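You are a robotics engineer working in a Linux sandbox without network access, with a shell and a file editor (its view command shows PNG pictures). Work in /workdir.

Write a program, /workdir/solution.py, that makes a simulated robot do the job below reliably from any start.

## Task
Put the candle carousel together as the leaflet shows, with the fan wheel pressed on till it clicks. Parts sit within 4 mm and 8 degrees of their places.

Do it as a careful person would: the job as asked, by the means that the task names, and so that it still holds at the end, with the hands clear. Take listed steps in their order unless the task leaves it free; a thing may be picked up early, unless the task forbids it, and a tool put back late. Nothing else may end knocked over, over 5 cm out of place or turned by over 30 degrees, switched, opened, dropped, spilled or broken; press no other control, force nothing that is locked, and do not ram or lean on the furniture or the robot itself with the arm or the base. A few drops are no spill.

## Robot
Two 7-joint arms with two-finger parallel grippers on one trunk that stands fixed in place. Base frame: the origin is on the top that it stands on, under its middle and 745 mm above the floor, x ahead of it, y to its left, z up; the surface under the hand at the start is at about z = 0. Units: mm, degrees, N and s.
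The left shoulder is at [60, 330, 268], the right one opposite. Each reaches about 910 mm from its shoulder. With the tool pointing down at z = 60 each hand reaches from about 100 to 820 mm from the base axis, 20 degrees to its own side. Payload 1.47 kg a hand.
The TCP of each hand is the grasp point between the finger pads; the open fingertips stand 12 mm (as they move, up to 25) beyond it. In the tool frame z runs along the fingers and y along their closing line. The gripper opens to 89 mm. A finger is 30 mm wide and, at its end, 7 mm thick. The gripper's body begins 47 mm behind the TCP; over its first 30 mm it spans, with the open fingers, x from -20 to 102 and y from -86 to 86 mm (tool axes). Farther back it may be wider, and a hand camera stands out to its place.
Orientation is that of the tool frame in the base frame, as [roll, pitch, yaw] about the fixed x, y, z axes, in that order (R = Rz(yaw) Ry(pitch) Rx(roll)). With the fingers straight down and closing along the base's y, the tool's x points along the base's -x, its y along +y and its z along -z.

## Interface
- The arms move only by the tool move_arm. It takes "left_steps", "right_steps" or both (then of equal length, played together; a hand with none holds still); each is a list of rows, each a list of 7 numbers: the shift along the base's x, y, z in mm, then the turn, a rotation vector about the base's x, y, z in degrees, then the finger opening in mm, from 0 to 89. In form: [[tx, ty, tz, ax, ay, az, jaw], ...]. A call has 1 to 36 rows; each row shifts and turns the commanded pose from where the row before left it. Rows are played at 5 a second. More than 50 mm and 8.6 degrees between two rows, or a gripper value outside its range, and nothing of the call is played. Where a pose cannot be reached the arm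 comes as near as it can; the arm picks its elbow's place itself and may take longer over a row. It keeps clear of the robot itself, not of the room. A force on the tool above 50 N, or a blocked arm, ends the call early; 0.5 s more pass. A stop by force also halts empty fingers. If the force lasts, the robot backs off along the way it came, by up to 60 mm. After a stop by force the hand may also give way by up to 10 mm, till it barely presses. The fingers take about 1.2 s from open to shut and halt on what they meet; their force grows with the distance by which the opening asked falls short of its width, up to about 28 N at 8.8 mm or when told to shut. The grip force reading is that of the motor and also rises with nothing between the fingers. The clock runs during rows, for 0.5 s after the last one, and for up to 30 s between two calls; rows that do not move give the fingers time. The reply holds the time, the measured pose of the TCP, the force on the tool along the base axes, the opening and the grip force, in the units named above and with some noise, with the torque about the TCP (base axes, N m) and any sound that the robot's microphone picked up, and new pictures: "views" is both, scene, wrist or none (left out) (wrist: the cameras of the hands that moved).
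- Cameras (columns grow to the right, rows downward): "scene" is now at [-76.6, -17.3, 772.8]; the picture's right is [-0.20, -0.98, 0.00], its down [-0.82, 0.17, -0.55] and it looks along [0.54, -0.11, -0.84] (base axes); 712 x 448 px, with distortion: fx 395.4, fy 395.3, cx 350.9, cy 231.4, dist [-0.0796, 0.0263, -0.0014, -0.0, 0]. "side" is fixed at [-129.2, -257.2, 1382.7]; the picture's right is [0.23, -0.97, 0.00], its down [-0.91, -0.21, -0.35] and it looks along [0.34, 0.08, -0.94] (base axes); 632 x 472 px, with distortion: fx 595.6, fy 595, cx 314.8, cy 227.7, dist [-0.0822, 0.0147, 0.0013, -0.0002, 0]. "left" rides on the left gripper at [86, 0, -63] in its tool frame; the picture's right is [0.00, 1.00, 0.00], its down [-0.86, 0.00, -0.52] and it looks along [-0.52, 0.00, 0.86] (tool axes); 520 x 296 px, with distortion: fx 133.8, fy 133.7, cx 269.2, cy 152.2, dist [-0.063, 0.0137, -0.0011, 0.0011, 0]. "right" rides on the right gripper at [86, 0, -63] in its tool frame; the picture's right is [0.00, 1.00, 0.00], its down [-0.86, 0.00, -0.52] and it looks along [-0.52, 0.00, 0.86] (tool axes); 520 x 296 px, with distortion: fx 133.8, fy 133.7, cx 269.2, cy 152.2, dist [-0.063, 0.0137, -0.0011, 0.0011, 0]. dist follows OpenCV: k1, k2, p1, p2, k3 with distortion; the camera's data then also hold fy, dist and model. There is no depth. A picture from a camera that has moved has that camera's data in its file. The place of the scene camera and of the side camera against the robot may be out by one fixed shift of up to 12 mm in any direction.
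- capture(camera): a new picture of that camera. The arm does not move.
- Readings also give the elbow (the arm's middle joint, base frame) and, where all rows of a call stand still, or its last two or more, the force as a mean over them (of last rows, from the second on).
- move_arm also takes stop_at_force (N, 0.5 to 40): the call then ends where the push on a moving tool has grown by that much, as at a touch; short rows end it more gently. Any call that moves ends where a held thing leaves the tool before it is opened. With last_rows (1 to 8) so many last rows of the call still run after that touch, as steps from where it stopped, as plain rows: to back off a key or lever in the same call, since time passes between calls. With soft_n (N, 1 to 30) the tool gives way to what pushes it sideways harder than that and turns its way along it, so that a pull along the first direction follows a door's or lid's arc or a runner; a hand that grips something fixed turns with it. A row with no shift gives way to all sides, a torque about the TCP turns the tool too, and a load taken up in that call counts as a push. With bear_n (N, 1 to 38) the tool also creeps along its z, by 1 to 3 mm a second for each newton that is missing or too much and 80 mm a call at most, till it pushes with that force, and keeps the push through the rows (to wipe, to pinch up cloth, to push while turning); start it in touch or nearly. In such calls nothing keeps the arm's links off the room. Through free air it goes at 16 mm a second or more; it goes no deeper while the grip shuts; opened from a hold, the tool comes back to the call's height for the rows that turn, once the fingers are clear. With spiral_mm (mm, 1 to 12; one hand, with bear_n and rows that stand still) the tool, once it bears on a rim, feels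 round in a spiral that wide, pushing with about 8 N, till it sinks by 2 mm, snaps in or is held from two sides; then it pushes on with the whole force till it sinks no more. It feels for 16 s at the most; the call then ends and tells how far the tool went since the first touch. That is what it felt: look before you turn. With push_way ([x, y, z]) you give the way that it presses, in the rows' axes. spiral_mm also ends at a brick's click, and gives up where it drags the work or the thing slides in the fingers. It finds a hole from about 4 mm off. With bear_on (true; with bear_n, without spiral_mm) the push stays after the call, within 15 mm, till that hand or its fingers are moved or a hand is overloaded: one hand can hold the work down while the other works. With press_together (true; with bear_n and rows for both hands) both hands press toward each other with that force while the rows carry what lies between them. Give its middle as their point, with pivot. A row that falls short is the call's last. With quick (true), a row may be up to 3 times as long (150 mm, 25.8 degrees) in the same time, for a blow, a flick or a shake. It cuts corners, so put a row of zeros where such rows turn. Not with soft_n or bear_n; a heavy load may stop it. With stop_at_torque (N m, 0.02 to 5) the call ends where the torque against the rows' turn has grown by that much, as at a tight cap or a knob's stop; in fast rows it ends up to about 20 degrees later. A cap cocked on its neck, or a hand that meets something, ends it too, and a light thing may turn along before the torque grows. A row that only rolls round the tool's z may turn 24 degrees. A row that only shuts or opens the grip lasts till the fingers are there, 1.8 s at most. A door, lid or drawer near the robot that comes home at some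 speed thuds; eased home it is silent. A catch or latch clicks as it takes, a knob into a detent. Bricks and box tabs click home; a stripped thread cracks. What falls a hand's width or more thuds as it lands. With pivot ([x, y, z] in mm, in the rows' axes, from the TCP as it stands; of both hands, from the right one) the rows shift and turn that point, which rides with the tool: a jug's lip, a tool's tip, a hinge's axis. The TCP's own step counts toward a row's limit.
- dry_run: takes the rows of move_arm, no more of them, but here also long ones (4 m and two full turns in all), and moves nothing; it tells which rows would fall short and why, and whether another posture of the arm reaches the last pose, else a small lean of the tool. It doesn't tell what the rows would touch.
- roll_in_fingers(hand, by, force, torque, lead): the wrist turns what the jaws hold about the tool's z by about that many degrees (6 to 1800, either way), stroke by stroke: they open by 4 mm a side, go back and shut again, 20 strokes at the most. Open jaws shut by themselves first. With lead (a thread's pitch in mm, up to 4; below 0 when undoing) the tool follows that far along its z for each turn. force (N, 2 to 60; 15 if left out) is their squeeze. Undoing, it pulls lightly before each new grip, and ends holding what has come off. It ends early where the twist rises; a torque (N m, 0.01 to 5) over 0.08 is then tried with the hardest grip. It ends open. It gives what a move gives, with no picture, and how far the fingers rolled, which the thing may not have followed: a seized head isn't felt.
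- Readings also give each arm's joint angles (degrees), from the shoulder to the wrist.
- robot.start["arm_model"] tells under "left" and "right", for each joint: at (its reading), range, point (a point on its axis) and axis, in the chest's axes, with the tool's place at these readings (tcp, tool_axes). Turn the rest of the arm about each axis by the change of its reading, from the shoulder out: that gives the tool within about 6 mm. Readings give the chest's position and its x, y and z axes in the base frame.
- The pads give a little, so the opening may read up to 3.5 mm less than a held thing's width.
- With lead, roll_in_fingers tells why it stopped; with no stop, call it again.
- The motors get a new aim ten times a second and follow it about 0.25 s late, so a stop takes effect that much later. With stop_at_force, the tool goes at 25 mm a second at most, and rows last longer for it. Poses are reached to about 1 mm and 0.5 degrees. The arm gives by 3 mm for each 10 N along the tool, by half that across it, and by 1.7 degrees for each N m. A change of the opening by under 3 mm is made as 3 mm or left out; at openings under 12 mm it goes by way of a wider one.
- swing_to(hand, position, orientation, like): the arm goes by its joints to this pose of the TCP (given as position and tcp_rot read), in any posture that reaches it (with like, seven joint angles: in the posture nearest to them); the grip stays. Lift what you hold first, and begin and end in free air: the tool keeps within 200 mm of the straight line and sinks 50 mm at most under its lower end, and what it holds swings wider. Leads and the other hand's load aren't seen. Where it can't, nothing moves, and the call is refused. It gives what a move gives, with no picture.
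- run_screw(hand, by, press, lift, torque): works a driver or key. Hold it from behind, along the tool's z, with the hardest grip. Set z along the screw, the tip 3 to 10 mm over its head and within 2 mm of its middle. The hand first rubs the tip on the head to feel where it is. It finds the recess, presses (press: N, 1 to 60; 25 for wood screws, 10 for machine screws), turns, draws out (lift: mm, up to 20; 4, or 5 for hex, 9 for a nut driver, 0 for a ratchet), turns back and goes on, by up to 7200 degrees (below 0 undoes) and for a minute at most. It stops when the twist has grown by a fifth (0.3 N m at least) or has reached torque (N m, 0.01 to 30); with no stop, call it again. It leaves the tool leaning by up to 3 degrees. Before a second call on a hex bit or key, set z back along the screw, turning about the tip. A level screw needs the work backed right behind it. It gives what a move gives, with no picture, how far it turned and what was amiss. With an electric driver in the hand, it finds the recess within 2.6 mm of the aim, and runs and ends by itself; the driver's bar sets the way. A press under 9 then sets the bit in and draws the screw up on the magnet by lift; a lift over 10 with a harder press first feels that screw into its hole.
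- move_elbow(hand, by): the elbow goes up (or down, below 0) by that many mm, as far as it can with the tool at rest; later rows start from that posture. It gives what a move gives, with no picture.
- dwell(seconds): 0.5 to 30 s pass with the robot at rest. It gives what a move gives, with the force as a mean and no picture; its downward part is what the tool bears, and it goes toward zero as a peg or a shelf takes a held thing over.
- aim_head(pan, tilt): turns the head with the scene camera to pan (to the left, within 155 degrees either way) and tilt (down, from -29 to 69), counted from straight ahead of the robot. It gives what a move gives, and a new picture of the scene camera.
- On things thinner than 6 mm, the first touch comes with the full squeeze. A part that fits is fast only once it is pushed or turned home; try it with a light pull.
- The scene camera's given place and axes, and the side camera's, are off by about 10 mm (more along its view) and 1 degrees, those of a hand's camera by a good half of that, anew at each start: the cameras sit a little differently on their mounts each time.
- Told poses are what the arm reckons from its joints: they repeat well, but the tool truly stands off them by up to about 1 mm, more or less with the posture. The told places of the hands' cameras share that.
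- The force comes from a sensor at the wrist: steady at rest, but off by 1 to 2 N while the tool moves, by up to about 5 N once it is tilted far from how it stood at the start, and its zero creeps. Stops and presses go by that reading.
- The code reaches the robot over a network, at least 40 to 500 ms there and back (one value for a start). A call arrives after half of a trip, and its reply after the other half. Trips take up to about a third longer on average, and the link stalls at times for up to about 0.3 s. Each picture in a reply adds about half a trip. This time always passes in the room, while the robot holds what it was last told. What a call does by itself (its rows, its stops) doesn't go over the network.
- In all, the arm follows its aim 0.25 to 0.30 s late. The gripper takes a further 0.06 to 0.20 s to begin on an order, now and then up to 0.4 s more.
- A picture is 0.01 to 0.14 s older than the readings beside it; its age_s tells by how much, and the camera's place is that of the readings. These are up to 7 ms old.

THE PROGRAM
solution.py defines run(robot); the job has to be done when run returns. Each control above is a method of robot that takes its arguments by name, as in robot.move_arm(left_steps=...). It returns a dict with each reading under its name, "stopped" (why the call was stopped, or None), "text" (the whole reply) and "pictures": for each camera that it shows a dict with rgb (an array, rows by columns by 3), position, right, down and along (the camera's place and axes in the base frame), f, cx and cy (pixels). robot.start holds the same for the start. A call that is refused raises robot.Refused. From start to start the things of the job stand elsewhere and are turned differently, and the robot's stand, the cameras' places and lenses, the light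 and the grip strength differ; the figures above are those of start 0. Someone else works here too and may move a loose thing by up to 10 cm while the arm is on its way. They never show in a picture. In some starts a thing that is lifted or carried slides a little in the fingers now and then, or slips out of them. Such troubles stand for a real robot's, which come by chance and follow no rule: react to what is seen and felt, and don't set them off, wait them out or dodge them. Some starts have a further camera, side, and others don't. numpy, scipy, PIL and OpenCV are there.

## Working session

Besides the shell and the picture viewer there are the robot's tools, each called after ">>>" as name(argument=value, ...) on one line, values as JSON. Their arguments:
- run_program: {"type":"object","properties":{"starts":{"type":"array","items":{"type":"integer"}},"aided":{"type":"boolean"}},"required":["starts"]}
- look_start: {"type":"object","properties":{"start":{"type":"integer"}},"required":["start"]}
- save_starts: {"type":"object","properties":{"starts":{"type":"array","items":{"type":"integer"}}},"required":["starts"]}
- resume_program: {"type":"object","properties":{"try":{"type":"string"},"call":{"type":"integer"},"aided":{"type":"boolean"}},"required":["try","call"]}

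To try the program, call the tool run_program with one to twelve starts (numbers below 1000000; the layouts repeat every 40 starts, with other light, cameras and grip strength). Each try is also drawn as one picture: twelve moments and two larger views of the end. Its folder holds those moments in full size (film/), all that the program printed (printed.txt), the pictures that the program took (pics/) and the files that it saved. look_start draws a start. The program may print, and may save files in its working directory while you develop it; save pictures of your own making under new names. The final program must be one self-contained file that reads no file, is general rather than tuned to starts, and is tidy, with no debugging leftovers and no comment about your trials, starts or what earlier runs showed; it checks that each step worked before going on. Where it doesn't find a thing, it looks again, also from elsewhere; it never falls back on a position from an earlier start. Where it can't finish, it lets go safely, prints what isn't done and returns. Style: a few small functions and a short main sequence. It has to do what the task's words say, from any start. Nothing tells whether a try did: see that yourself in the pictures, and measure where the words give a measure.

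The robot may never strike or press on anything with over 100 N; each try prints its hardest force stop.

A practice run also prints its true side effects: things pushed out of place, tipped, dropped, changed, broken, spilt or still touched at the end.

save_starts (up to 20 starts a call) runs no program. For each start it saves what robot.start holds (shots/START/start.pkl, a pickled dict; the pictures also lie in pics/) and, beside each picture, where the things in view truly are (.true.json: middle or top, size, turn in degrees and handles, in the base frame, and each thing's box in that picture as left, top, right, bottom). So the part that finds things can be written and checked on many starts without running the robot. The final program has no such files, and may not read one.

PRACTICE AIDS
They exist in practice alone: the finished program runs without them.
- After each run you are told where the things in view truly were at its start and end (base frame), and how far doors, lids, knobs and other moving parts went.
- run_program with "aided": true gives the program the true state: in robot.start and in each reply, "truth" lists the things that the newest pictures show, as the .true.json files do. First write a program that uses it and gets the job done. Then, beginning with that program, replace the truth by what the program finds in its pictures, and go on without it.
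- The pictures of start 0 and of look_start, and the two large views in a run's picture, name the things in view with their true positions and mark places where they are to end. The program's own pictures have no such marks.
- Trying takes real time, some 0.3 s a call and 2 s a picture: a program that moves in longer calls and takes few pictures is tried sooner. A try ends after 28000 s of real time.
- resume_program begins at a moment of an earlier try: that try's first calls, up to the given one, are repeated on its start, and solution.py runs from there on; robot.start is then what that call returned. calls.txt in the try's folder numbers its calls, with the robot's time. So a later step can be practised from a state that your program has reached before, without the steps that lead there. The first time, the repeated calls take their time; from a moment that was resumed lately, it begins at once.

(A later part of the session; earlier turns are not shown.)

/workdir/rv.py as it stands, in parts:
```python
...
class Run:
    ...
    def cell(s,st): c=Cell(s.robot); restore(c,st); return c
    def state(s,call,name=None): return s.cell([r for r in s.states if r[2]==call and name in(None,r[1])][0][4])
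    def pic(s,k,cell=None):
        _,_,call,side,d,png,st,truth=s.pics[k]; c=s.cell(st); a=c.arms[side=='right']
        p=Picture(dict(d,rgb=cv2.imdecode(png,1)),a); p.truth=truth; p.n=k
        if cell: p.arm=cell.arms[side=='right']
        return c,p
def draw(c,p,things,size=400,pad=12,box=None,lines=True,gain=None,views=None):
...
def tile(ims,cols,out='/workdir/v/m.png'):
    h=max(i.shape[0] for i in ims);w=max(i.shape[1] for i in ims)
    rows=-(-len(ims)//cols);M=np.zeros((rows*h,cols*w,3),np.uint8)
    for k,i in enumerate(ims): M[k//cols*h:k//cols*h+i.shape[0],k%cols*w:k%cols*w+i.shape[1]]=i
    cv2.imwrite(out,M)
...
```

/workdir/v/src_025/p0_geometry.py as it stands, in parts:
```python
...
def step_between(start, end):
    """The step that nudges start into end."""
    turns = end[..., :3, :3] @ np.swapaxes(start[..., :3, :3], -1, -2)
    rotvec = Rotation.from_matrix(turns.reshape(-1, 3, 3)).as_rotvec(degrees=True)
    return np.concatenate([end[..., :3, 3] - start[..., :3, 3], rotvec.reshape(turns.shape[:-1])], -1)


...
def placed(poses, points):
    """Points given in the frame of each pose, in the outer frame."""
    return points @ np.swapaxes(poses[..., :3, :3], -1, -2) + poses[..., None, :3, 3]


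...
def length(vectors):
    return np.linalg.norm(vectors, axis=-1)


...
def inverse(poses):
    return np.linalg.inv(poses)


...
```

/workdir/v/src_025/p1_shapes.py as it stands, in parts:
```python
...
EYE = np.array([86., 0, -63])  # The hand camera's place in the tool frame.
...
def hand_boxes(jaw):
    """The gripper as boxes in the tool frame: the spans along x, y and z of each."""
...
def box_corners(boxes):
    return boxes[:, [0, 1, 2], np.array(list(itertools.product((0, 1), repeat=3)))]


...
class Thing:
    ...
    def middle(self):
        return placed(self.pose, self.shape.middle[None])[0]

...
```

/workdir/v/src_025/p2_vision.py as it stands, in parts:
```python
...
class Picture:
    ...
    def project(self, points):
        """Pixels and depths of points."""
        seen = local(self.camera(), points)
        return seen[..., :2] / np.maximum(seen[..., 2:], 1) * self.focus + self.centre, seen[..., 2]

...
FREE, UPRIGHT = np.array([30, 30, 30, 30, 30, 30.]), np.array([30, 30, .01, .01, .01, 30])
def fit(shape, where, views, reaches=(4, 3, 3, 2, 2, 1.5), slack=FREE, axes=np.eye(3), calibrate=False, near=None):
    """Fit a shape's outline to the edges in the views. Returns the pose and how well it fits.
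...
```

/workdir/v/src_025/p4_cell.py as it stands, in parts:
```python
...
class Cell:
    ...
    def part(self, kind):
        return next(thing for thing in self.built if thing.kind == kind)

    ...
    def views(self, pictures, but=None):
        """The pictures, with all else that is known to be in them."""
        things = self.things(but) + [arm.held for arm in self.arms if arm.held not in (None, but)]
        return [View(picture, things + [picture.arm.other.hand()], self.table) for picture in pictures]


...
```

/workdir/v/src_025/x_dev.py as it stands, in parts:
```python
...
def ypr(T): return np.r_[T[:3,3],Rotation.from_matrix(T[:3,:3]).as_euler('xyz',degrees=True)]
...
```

View /workdir/v/m.png

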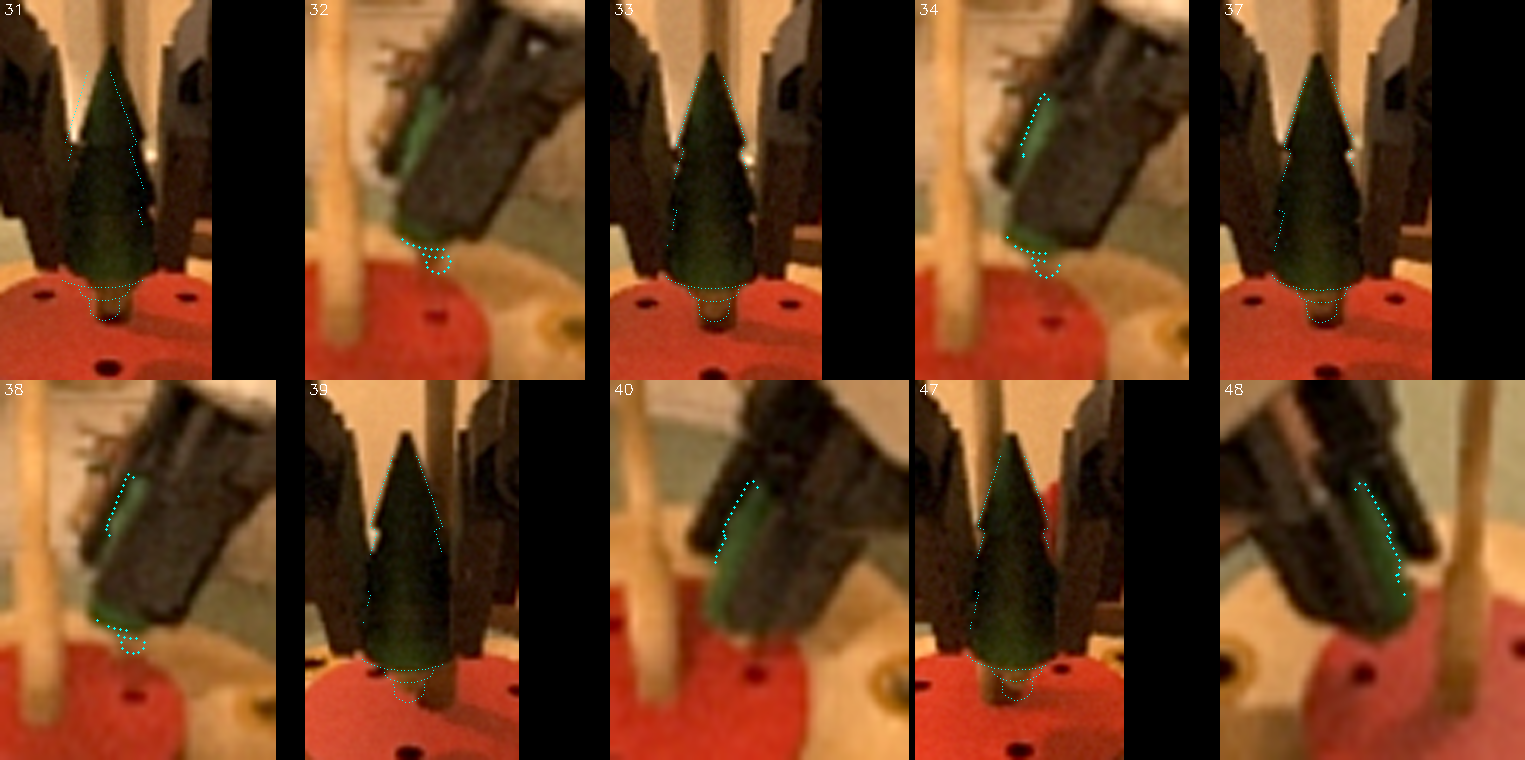

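```bash
cd /workdir && cat > t.py <<'E'
from rv import *
ims=[]
for s in (5,9,4,11):
  R=Run(f'025_start{s}')
  last=R.cell(R.states[0][4])
  for side in ('left','right'):
    ps=[R.pic(k,last)[1] for k,r in R.pics.items() if r[3]==side and k<=20]
    p=ps[0]; med=np.median([q.rgb for q in ps],0).astype(np.uint8)
    print(s,side,len(ps),p.width,step_between(np.eye(4),p.arm.mount_error).round(2), ypr(inverse(p.tool)@p.told))
    if s in(5,9):
      sc=3; im=cv2.resize(med[60:296,130:400,::-1],None,fx=sc,fy=sc,interpolation=cv2.INTER_CUBIC)
      im=(255*(im/255.)**.6).astype(np.uint8)
      for px,d in zip(*p.project(placed(p.tool,box_corners(hand_boxes(p.width))))):
        if d.min()>5: cv2.polylines(im,[cv2.convexHull(((px-[130,60]+.5)*sc).round().astype(np.int32))],True,(255,255,0))
      ims.append(im[::-1,::-1])
tile(ims,2)
E
OMP_NUM_THREADS=1 python t.py
```

```text
5 left 10 88.9 [-0.7 -4.2 -2.   0.1 -0.1  0.3] [ 85.4  -1.  -64.2 -31.1   0.1  89.9]
5 right 10 88.9 [-4.5 -3.6 -4.9 -0.2  0.3  0.2] [ 86.4   0.3 -63.3 -31.1   0.   89.9]
9 left 10 88.8 [-5.2  5.4  4.7 -0.3  0.3 -0.5] [ 84.9  -1.1 -64.2 -31.1  -0.   90. ]
9 right 10 88.8 [ 0.7 -4.   1.7 -0.6 -0.2  0.7] [ 86.5   0.7 -63.3 -31.1  -0.   89.9]
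4 left 10 88.8 [ 1.1  0.5  4.4 -0.   0.2  0.1] [ 85.2   0.8 -64.1 -31.2  -0.1  90. ]
4 right 10 88.8 [ 5.2 -2.1 10.8 -0.2  0.6  0. ] [ 86.6  -0.4 -62.9 -31.1  -0.   90.1]
11 left 10 88.7 [-0.7  2.  -3.5 -1.   0.2  0.1] [ 85.4   1.5 -64.2 -31.1  -0.   89.9]
11 right 10 88.7 [-3.9 -2.   2.3  0.3 -0.4 -1. ] [ 86.7  -0.6 -63.3 -31.1  -0.1  89.9]
```

View /workdir/v/m.png

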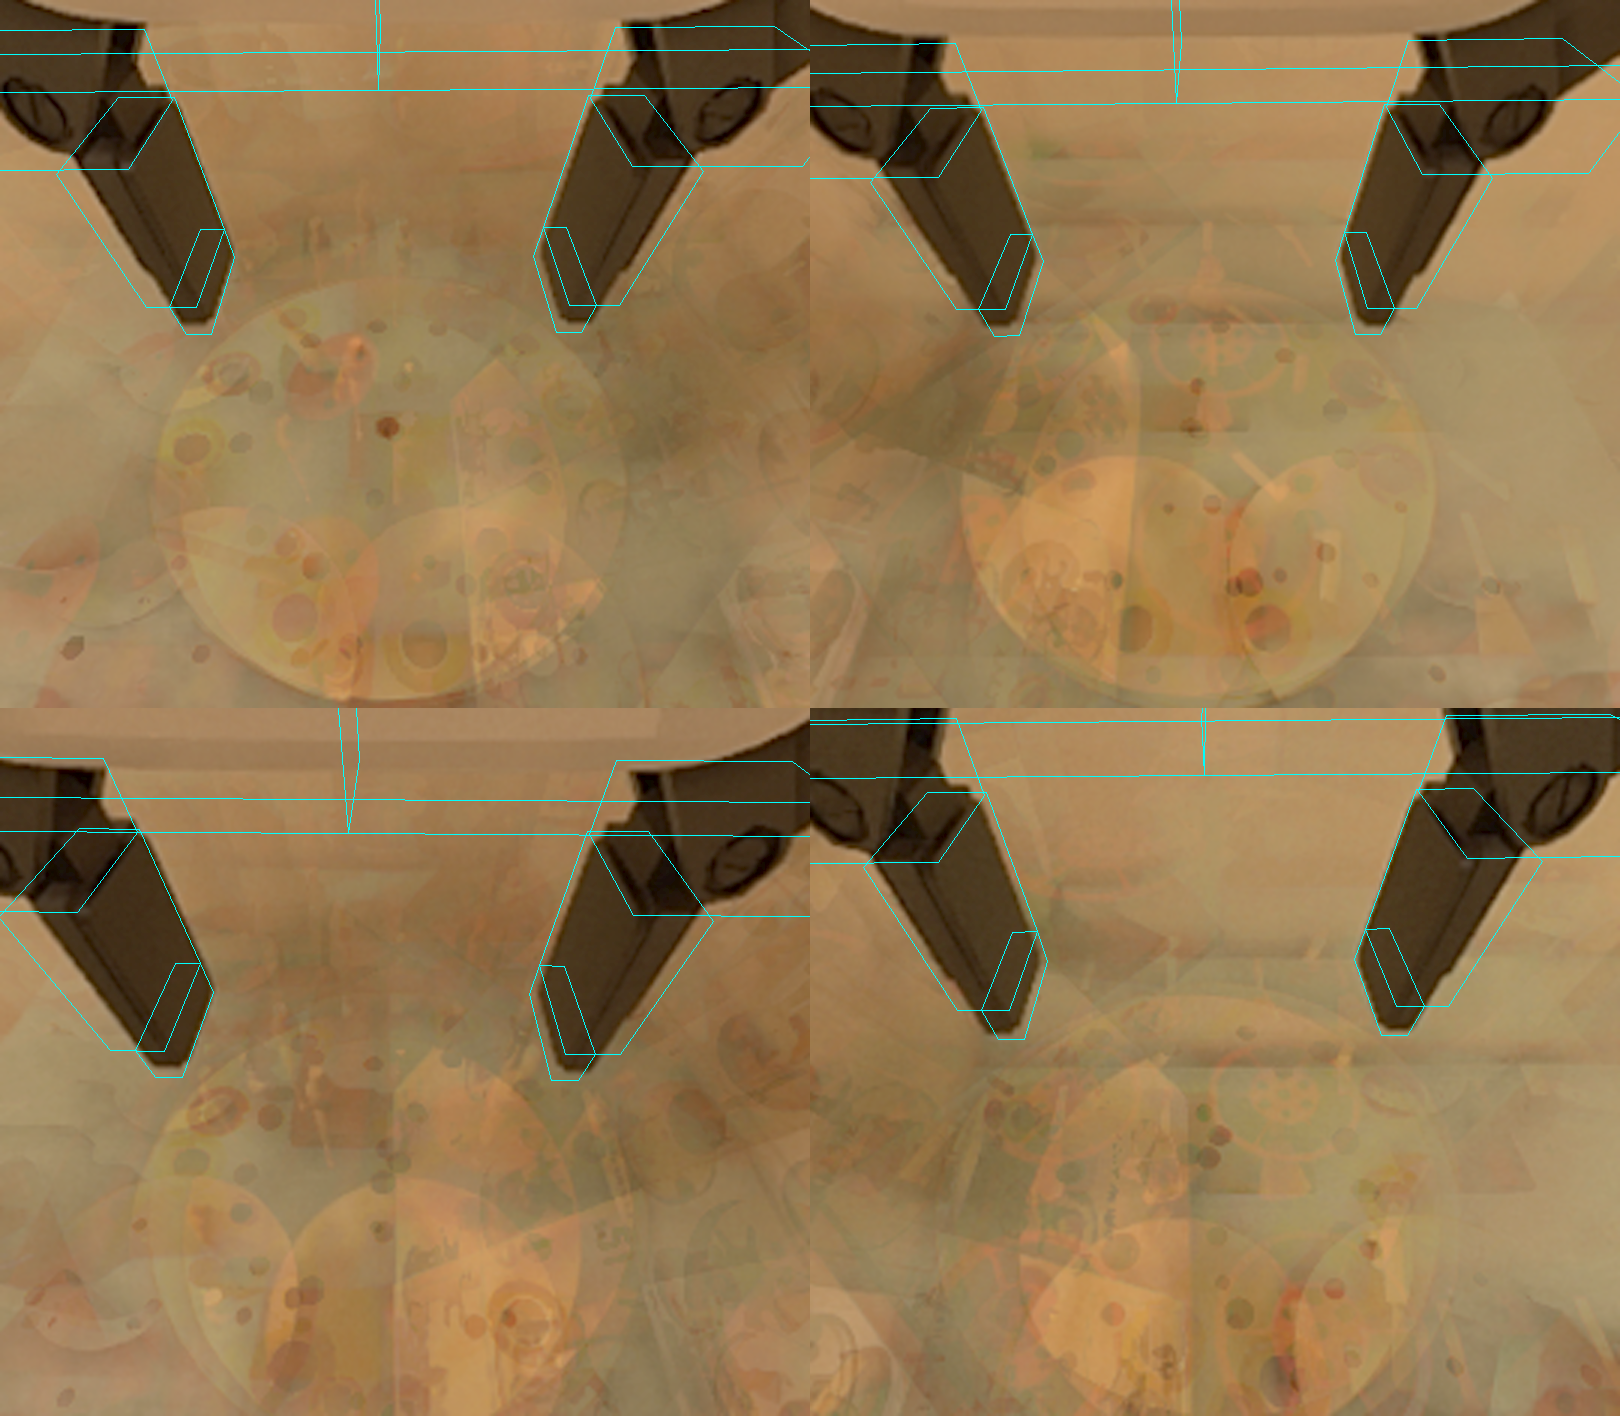

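```bash
cd /workdir && cat > t.py <<'E'
from rv import *
np.set_printoptions(precision=2)
for s in (9,5):
  R=Run(f'025_start{s}')
  for side in ('left','right'):
    rows=[]
    for k,r in R.pics.items():
        if r[3]!=side: continue
        d=r[4]; T=r[6]['arms'][side=='right']['tool']; C=np.eye(4); C[:3]=np.c_[d['right'],d['down'],d['along'],d['position']]
        rel=inverse(T)@C; off=C[:3,3]-placed(T,EYE[None])[0]
        rows.append(np.r_[k,ypr(T),rel[:3,3]-EYE,off,ypr(rel)[3:]])
    rows=np.array(rows); print(s,side,'tool frame mean',rows[:,7:10].mean(0),'sd',rows[:,7:10].std(0),'| base frame mean',rows[:,10:13].mean(0),'sd',rows[:,10:13].std(0),'rot sd',rows[:,13:].std(0))
    if s==9 and side=='left': print(rows[:22,:13])
E
OMP_NUM_THREADS=1 python t.py
```

```text
9 left tool frame mean [-0.35 -0.61 -1.34] sd [0.87 1.06 0.45] | base frame mean [1.18 1.14 1.25] sd [0.19 0.19 0.16] rot sd [0.03 0.03 0.03]
[[   1.    260.5   -27.8   250.5   180.      0.    -89.9    -1.1    -1.05   -1.2     1.05    1.1     1.2 ]
 [   2.    440.3   -27.5   250.7   180.      0.    -89.9    -1.2    -1.05   -1.1     1.05    1.2     1.1 ]
 [   3.    439.8   150.5   249.6  -179.9     0.    -89.9    -1.1    -1.36   -1.4     1.36    1.1     1.4 ]
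 [   4.    260.4   150.9   250.4   179.8     0.1   -90.2    -1.12   -1.37   -1.05    1.38    1.11    1.05]
 [   5.    260.3   329.1   249.8   179.9     0.    -89.8    -1.09   -1.19   -1.4     1.19    1.1     1.4 ]
 [   6.    440.2   328.7   250.    179.9     0.    -89.8    -0.99   -1.19   -1.5     1.19    1.      1.5 ]
 [  13.    276.9   -70.1   105.1   180.      0.    -99.9    -1.39   -0.86   -1.5     1.09    1.22    1.5 ]
 [  14.    277.2   -70.    105.4   180.      0.    -40.      0.18   -1.69   -1.4     1.22    1.18    1.4 ]
 [  15.    276.9   -69.9   105.3   179.9     0.     50.1     1.76   -0.01   -1.2     1.12    1.35    1.2 ]
 [  16.    236.6   -10.1   133.8   179.9   -25.    -49.9     0.44   -1.51   -1.29    1.06    1.08    1.36]
 [  21.    488.6   246.6   207.7  -179.9    30.   -162.9    -1.47    0.89   -0.47    0.73    1.16    1.14]
 [  22.    520.3   295.7   207.9   180.     29.8    96.8     0.4     1.4    -1.81    1.24    1.41    1.37]
 [  23.    526.6   261.3   214.3   180.      0.2   -46.      0.24   -1.58   -1.3     1.31    0.92    1.3 ]
 [  24.    282.7   -62.4   168.3   179.9     0.3   -94.4    -1.17   -1.03   -1.05    1.11    1.08    1.05]
 [  26.    283.3   -64.7   217.6   179.4     0.4   -94.4    -1.01   -0.89   -1.11    0.97    0.93    1.11]
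 [  28.    200.7   345.7   115.3   180.     29.9     3.      0.85   -0.97   -1.82    1.59    1.05    1.16]
 [  29.    211.7   314.2   149.8   180.     30.    -76.9    -1.18   -1.26   -0.75    1.08    0.92    1.24]
 [  30.    242.9   357.6   102.    180.     30.     16.2     0.65   -0.84   -1.92    1.23    1.23    1.34]
 [  31.    299.6   -98.7    95.1  -179.7    30.1   -64.     -0.95   -1.87   -0.97    1.53    1.11    1.33]
 [  33.    297.7   -98.3    95.1   180.     29.8   -65.1    -0.97   -1.63   -0.8     1.3     1.09    1.17]
 [  35.    297.3   -99.5    95.1  -179.9    29.4   -65.6    -1.09   -1.54   -0.8     1.17    1.14    1.23]
 [  37.    297.    -99.1    95.3   180.     28.9   -66.2    -1.12   -1.31   -0.65    0.93    1.14    1.11]]
9 right tool frame mean [ 0.22  0.01 -0.28] sd [0.51 0.52 0.34] | base frame mean [0.63 0.41 0.25] sd [0.23 0.22 0.17] rot sd [0.03 0.03 0.03]
5 left tool frame mean [-0.17 -0.75 -1.04] sd [0.62 0.66 0.27] | base frame mean [1.   0.68 1.  ] sd [0.14 0.28 0.15] rot sd [0.04 0.03 0.03]
5 right tool frame mean [ 0.43  0.09 -0.18] sd [0.38 0.33 0.18] | base frame mean [0.53 0.34 0.15] sd [0.21 0.17 0.14] rot sd [0.03 0.04 0.04]
```

```bash
cd /workdir && cat > t.py <<'E'
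from rv import *
np.set_printoptions(precision=2)
out=[]
for s in (4,5,6,7,8,9,10,11):
  R=Run(f'025_start{s}')
  c=R.cell(R.states[0][4]); base=c.part('base')
  for a in c.arms:
    ps=[R.pic(k,c)[1] for k,r in R.pics.items() if r[3]==a.side and k<=20]
    o=np.mean([p.told[:3,3]-placed(p.tool,EYE[None])[0] for p in ps],0)
    for p in ps: p.told[:3,3]=placed(p.tool,EYE[None])[0]
    tr=[t for t in ps[-1].truth if 'base' in t['name']][0]['centre']
    m0=a.mount_error.copy()
    w,sc=fit(base.shape,base.pose,c.views(ps,base),(4,3,3,2,2,1.5,1.5,1.5),UPRIGHT,calibrate=True)
    e=w[:2,3]-tr[:2]; out.append(np.r_[o,e])
    print(s,a.side,'o',o,'est-true',e,'%.2f'%sc,'mount change',step_between(m0,a.mount_error))
out=np.array(out); x=out[:,:2].ravel(); y=out[:,3:].ravel(); print(np.polyfit(x,y,1),np.corrcoef(x,y)[0,1])
E
OMP_NUM_THREADS=1 python t.py
```

```text
4 left o [-0.84  0.85  1.1 ] est-true [-0.16  0.54] 0.66 mount change [-0.12  0.3  -0.97 -0.04  0.05  0.02]
4 right o [-0.25  0.54  0.24] est-true [1.09 1.03] 0.68 mount change [ 0.04 -0.11 -0.28 -0.03 -0.   -0.05]
5 left o [1.07 0.74 1.07] est-true [-0.24 -0.61] 0.67 mount change [ 0.09  0.5  -0.97  0.05 -0.03 -0.03]
5 right o [0.49 0.41 0.25] est-true [-1.3  -0.72] 0.67 mount change [ 0.33  0.01 -0.29 -0.   -0.09  0.03]
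6 left o [-1.7  -0.77  1.4 ] est-true [0.16 0.73] 0.61 mount change [-0.    0.58 -1.25  0.05  0.02 -0.03]
6 right o [-0.79 -0.04  0.29] est-true [0.45 0.15] 0.65 mount change [ 0.34 -0.14 -0.22 -0.03 -0.06 -0.02]
7 left o [-0.69  1.11  1.1 ] est-true [0.21 0.24] 0.64 mount change [-0.23  0.7  -0.93  0.06  0.07  0.02]
7 right o [-0.22  0.72  0.24] est-true [0.25 0.07] 0.60 mount change [ 0.01 -0.03 -0.25  0.01  0.04 -0.02]
8 left o [0.1  1.63 1.47] est-true [ 0.24 -0.42] 0.65 mount change [ 0.07  0.63 -1.33  0.02 -0.01 -0.  ]
8 right o [0.34 0.87 0.33] est-true [ 0.02 -0.09] 0.61 mount change [ 0.06  0.07 -0.5   0.01 -0.06  0.01]
9 left o [1.17 1.14 1.31] est-true [ 0.41 -0.46] 0.67 mount change [-0.04  0.62 -1.18  0.01  0.01 -0.02]
9 right o [0.66 0.6  0.28] est-true [0.45 0.61] 0.66 mount change [-0.07 -0.02 -0.34 -0.03  0.    0.01]
10 left o [ 1.14 -0.69  0.98] est-true [ 0.05 -0.46] 0.67 mount change [-0.23  0.43 -0.94  0.03  0.09 -0.  ]
10 right o [ 0.47 -0.21  0.25] est-true [ 0.19 -0.13] 0.69 mount change [ 0.04  0.14 -0.28  0.04  0.01 -0.03]
11 left o [-1.26  0.6   1.22] est-true [-0.17  0.11] 0.65 mount change [-0.23  0.6  -1.01  0.03  0.05  0.07]
11 right o [-0.42  0.55  0.28] est-true [0.18 0.45] 0.62 mount change [ 0.02 -0.29 -0.4  -0.04 -0.   -0.01]
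[-0.08  0.11] -0.1338701333710766
```

```bash
cd /workdir && sed -n '848,856p' runs/025_start6/calls.txt | cut -c1-420; echo; sed -n '1143,1150p' runs/025_start9/calls.txt | cut -c1-420; cat > t.py <<'E'
from rv import *
for s,call in((6,853),(7,659),(9,579),(9,1148),(9,1156),(11,124)):
    R=Run(f'025_start{s}'); c=R.state(call,'mount')
    for a in c.arms: print(s,call,a.side,ypr(a.tool),a.joints)
print(c.arms[0].limits)
E
OMP_NUM_THREADS=1 python t.py
```

```text
848 1811.6 s move_arm
849 1813.7 s swing_to
850 1815.8 s swing_to
851 1818.7 s swing_to
852 1821.5 s swing_to
853 1823.5 s move_arm
854 1826.9 s swing_to
855 1829.6 s swing_to
856 1831.6 s swing_to

1143 2080.8 s swing_to
1144 2082.2 s swing_to
1145 2084.6 s swing_to
1146 2086.9 s swing_to
1147 2088.6 s move_arm
1148 2091.7 s swing_to
1149 2094.1 s swing_to
1150 2095.7 s swing_to
6 853 left [ 303.1 -286.2  236.7 -121.6   19.2 -137.6] [ 71.3  17.8   3.6 109.4 -92.7  33.4   1.4]
6 853 right [ 377.4 -347.4  219.8  118.3   19.2 -137.9] [-26.4  13.4  -0.3 114.5  29.5 109.2  94.1]
7 659 left [ 339.3 -335.6  275.2 -113.2   -6.7 -126.4] [  62.7   24.6   11.3   97.5 -101.2   33.4   30.3]
7 659 right [ 400.2 -369.8  187.4 -126.5   -1.3   39.8] [-22.7  16.3  -0.8 110.5  22.7 102.3 -69.4]
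9 579 left [270.  369.9 400.6 180.    0.1   0. ] [-10.  -47.9  -0.4 126.4  -0.3 101.5 -10.3]
9 579 right [ 160.   159.9  132.  -179.6   19.7   74.5] [58.2 29.  23.9 94.8 -8.8 78.3 10.2]
9 1148 left [ 290.6 -214.9  301.  -140.6    5.8 -137.8] [ 66.5   0.8   4.4 117.7 -38.   31.4 -41.4]
9 1148 right [ 355.3 -273.1  263.2   98.1    7.2 -147.8] [-22.2  12.8  -0.8 120.5  41.7 119.3 111.8]
9 1156 left [ 260.5 -200.5  234.8 -120.8  -12.1 -137. ] [  93.     1.   -24.6  128.4 -124.    14.7   56.5]
9 1156 right [ 354.4 -349.1  189.9  120.2   -7.3 -146.1] [-20.7  12.3  -4.1 119.   24.6 104.7 118.5]
11 124 left [ 223.7  -38.5  133.2 -154.7   28.1  -78.7] [ 78.7  14.9   1.3 116.7 -25.6  78.4   6.9]
11 124 right [ 269.8 -540.2  400.  -179.9    0.    -0.1] [-44.7 -32.7  -0.3 118.2  -0.1  94.5 -44.8]
[[-175.  -80. -175.   -3. -175.    5. -175.]
 [ 175.  118.  175.  181.  175.  178.  175.]]
```

```bash
cd /workdir && for s in 6 7 9 10; do grep -B7 "missed the vane" runs/025_start$s/trace.txt | grep -E "plan_pick|picture|fit take|!! take|stopped" | sed -E 's/ +/ /g' | cut -c1-200 | head -16; echo ---; done; grep -B9 "missed the vane" runs/025_start4/trace.txt | grep -E "plan_pick|picture|fit take|!! take|stopped" | sed -E 's/ +/ /g' | cut -c1-200 | head -5
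```

```text
 734 1036 plan_pick vane[ 501.3 -506.8 3.2 -77.3 -4.2 174.9] s0.70 vane -> cost 7.1 w22 tip[-10. 3. 11.] z[ 0. 1. -0.] lean 4 R
 739 1040 picture 162 R [ 515.5 -518.3 77.5 179.3 4.4 -5.3] 
 739 1041 fit take [-1.2 0.5 0. 0. -0. 0. ] 0.50
 744 1045 !! take the fingers missed the vane: they stood at 13 mm
 753 1056 plan_pick vane[ 626.6 -458.8 3.5 -76.1 -4.5 -163.9] s0.78 vane -> cost 7.2 w22 tip[-10. 3. 11.] z[ 0. 1. -0.] lean 5 R
 757 1063 picture 165 R [ 643.9 -462. 77.8 -178. -4.6 -163.7] 
 757 1063 fit take [-0.1 0.4 0. 0. -0. 0.3] 0.60
 762 1068 !! take the fingers missed the vane: they stood at 13 mm
 817 1149 plan_pick vane[ 626. -455.3 4.3 -76.2 -3.6 -163.4] s0.74 vane -> cost 7.5 w22 tip[-15. 3. 11.] z[ 0. 1. -0.] lean 4 R
 823 1155 picture 177 R [ 647.2 -457.5 78.1 -178.4 -3.4 -163.3] 
 823 1155 fit take [-0.7 0.3 -0. 0. -0. 0.3] 0.64
 828 1160 !! take the fingers missed the vane: they stood at 13 mm
---
 569 782 plan_pick vane[ 508.5 -526.8 3.3 -76.4 -3.6 -28.5] s0.80 vane -> cost 6.8 w22 tip[-10. 3. 11.] z[ 0. 1. -0.] lean 4 R
 574 786 picture 126 R [ 500.2 -512.1 77.8 -178.3 -3.5 -28.7] 
 574 786 fit take [ 0. -0.6 0. 0. -0. 0.1] 0.63
 579 790 !! take the fingers missed the vane: they stood at 14 mm
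---
1197 1594 plan_pick vane[ 488.9 -379.8 4. -76.2 -4.2 -115.2] s0.88 vane -> cost 7.3 w22 tip[-15. 3. 11.] z[ 0. 1. -0.] lean 5 R
1202 1600 picture 184 R [ 504.7 -364.9 78.2 -178.1 -4.1 -115.3] 
1202 1600 fit take [-0.3 0.4 -0.1 0.1 0.1 0.3] 0.62
1207 1605 !! take the fingers missed the vane: they stood at 14 mm
---
 582 800 plan_pick vane[ 609.5 -399. 4.1 -77.2 -4.1 102. ] s0.80 vane -> cost 6.7 w22 tip[-15. 3. 11.] z[ 0. 1. -0.] lean 4 R
 588 807 picture 126 R [ 603.9 -420.7 77.9 179. 3.9 -78.1] 
 588 807 fit take [-0. 1.4 -0. -0. -0. -0.3] 0.55
 591 809 stopped: move_arm stopped in row 2 (right hand): the held thing left the tool; the commanded pose is now the measured one
 593 811 !! take the fingers missed the vane: they stood at 0 mm
---
 579 798 plan_pick vane[ 426. -482.2 3.7 -75.2 -3.8 174.2] s0.70 vane -> cost 11.0 w22 tip[-15. 1. 11.] z[ 0. 1. -0.] lean 10 R
 584 802 picture 128 R [ 443.6 -506.5 78. -170.9 3.8 -5.9] 
 584 802 fit take [-1. 0.5 -0. 0. -0. 0.1] 0.43
 587 805 !! take the fingers missed the vane: they stood at 36 mm
 816 1139 plan_pick vane[ 425.7 -482.2 3.7 -74. -3.7 174.2] s0.81 vane -> cost 11.5 w22 tip[-15. 3. 11.] z[ 0. 1. -0.] lean 9 R
```

```bash
cd /workdir && cat > t.py <<'E'
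from rv import *
ims=[]
for s,ks in((4,(126,127,128)),(10,None)):
  R=Run(f'025_start{s}')
  if ks is None:
    ks=[k for k,r in R.pics.items() if r[2]>840][-4:-1]
  for k in ks:
    c,p=R.pic(k); rack=[t for t in c.fixed if t.kind=='rack'][0]
    v=min([t for t in c.loose if t.kind=='vane'],key=lambda t:length(t.middle()-(np.array([377,-489,9]) if s==4 else np.array([434,-429,17]))))
    print(s,k,ypr(rack.pose),ypr(v.pose))
    px=p.project(placed(v.pose,v.shape.corners))[0]
    ims.append(draw(c,p,[v,rack],size=560,box=[px.min(0)-35,px.max(0)+35],pad=0))
tile(ims,3)
E
OMP_NUM_THREADS=1 python t.py
```

```text
4 126 [ 410.5 -448.5   -0.     0.    -0.     0.2] [ 426.  -481.     4.2  -78.6   -2.4  175. ]
4 127 [ 410.5 -448.5   -0.     0.    -0.     0.2] [ 426.  -481.     4.2  -78.6   -2.4  175. ]
4 128 [ 410.5 -448.5   -0.     0.    -0.     0.2] [ 426.  -482.2    3.7  -75.2   -3.8  174.2]
10 195 [ 410.1 -450.1    0.    -0.    -0.    -0.1] [ 385.9 -435.4   11.9  -77.4   -4.1   -7.4]
10 196 [ 410.1 -450.1    0.    -0.    -0.    -0.1] [ 385.9 -435.4   11.9  -77.4   -4.1   -7.4]
10 197 [ 410.1 -450.1    0.    -0.    -0.    -0.1] [ 385.6 -436.    11.7  -77.5   -4.8   -7. ]
```

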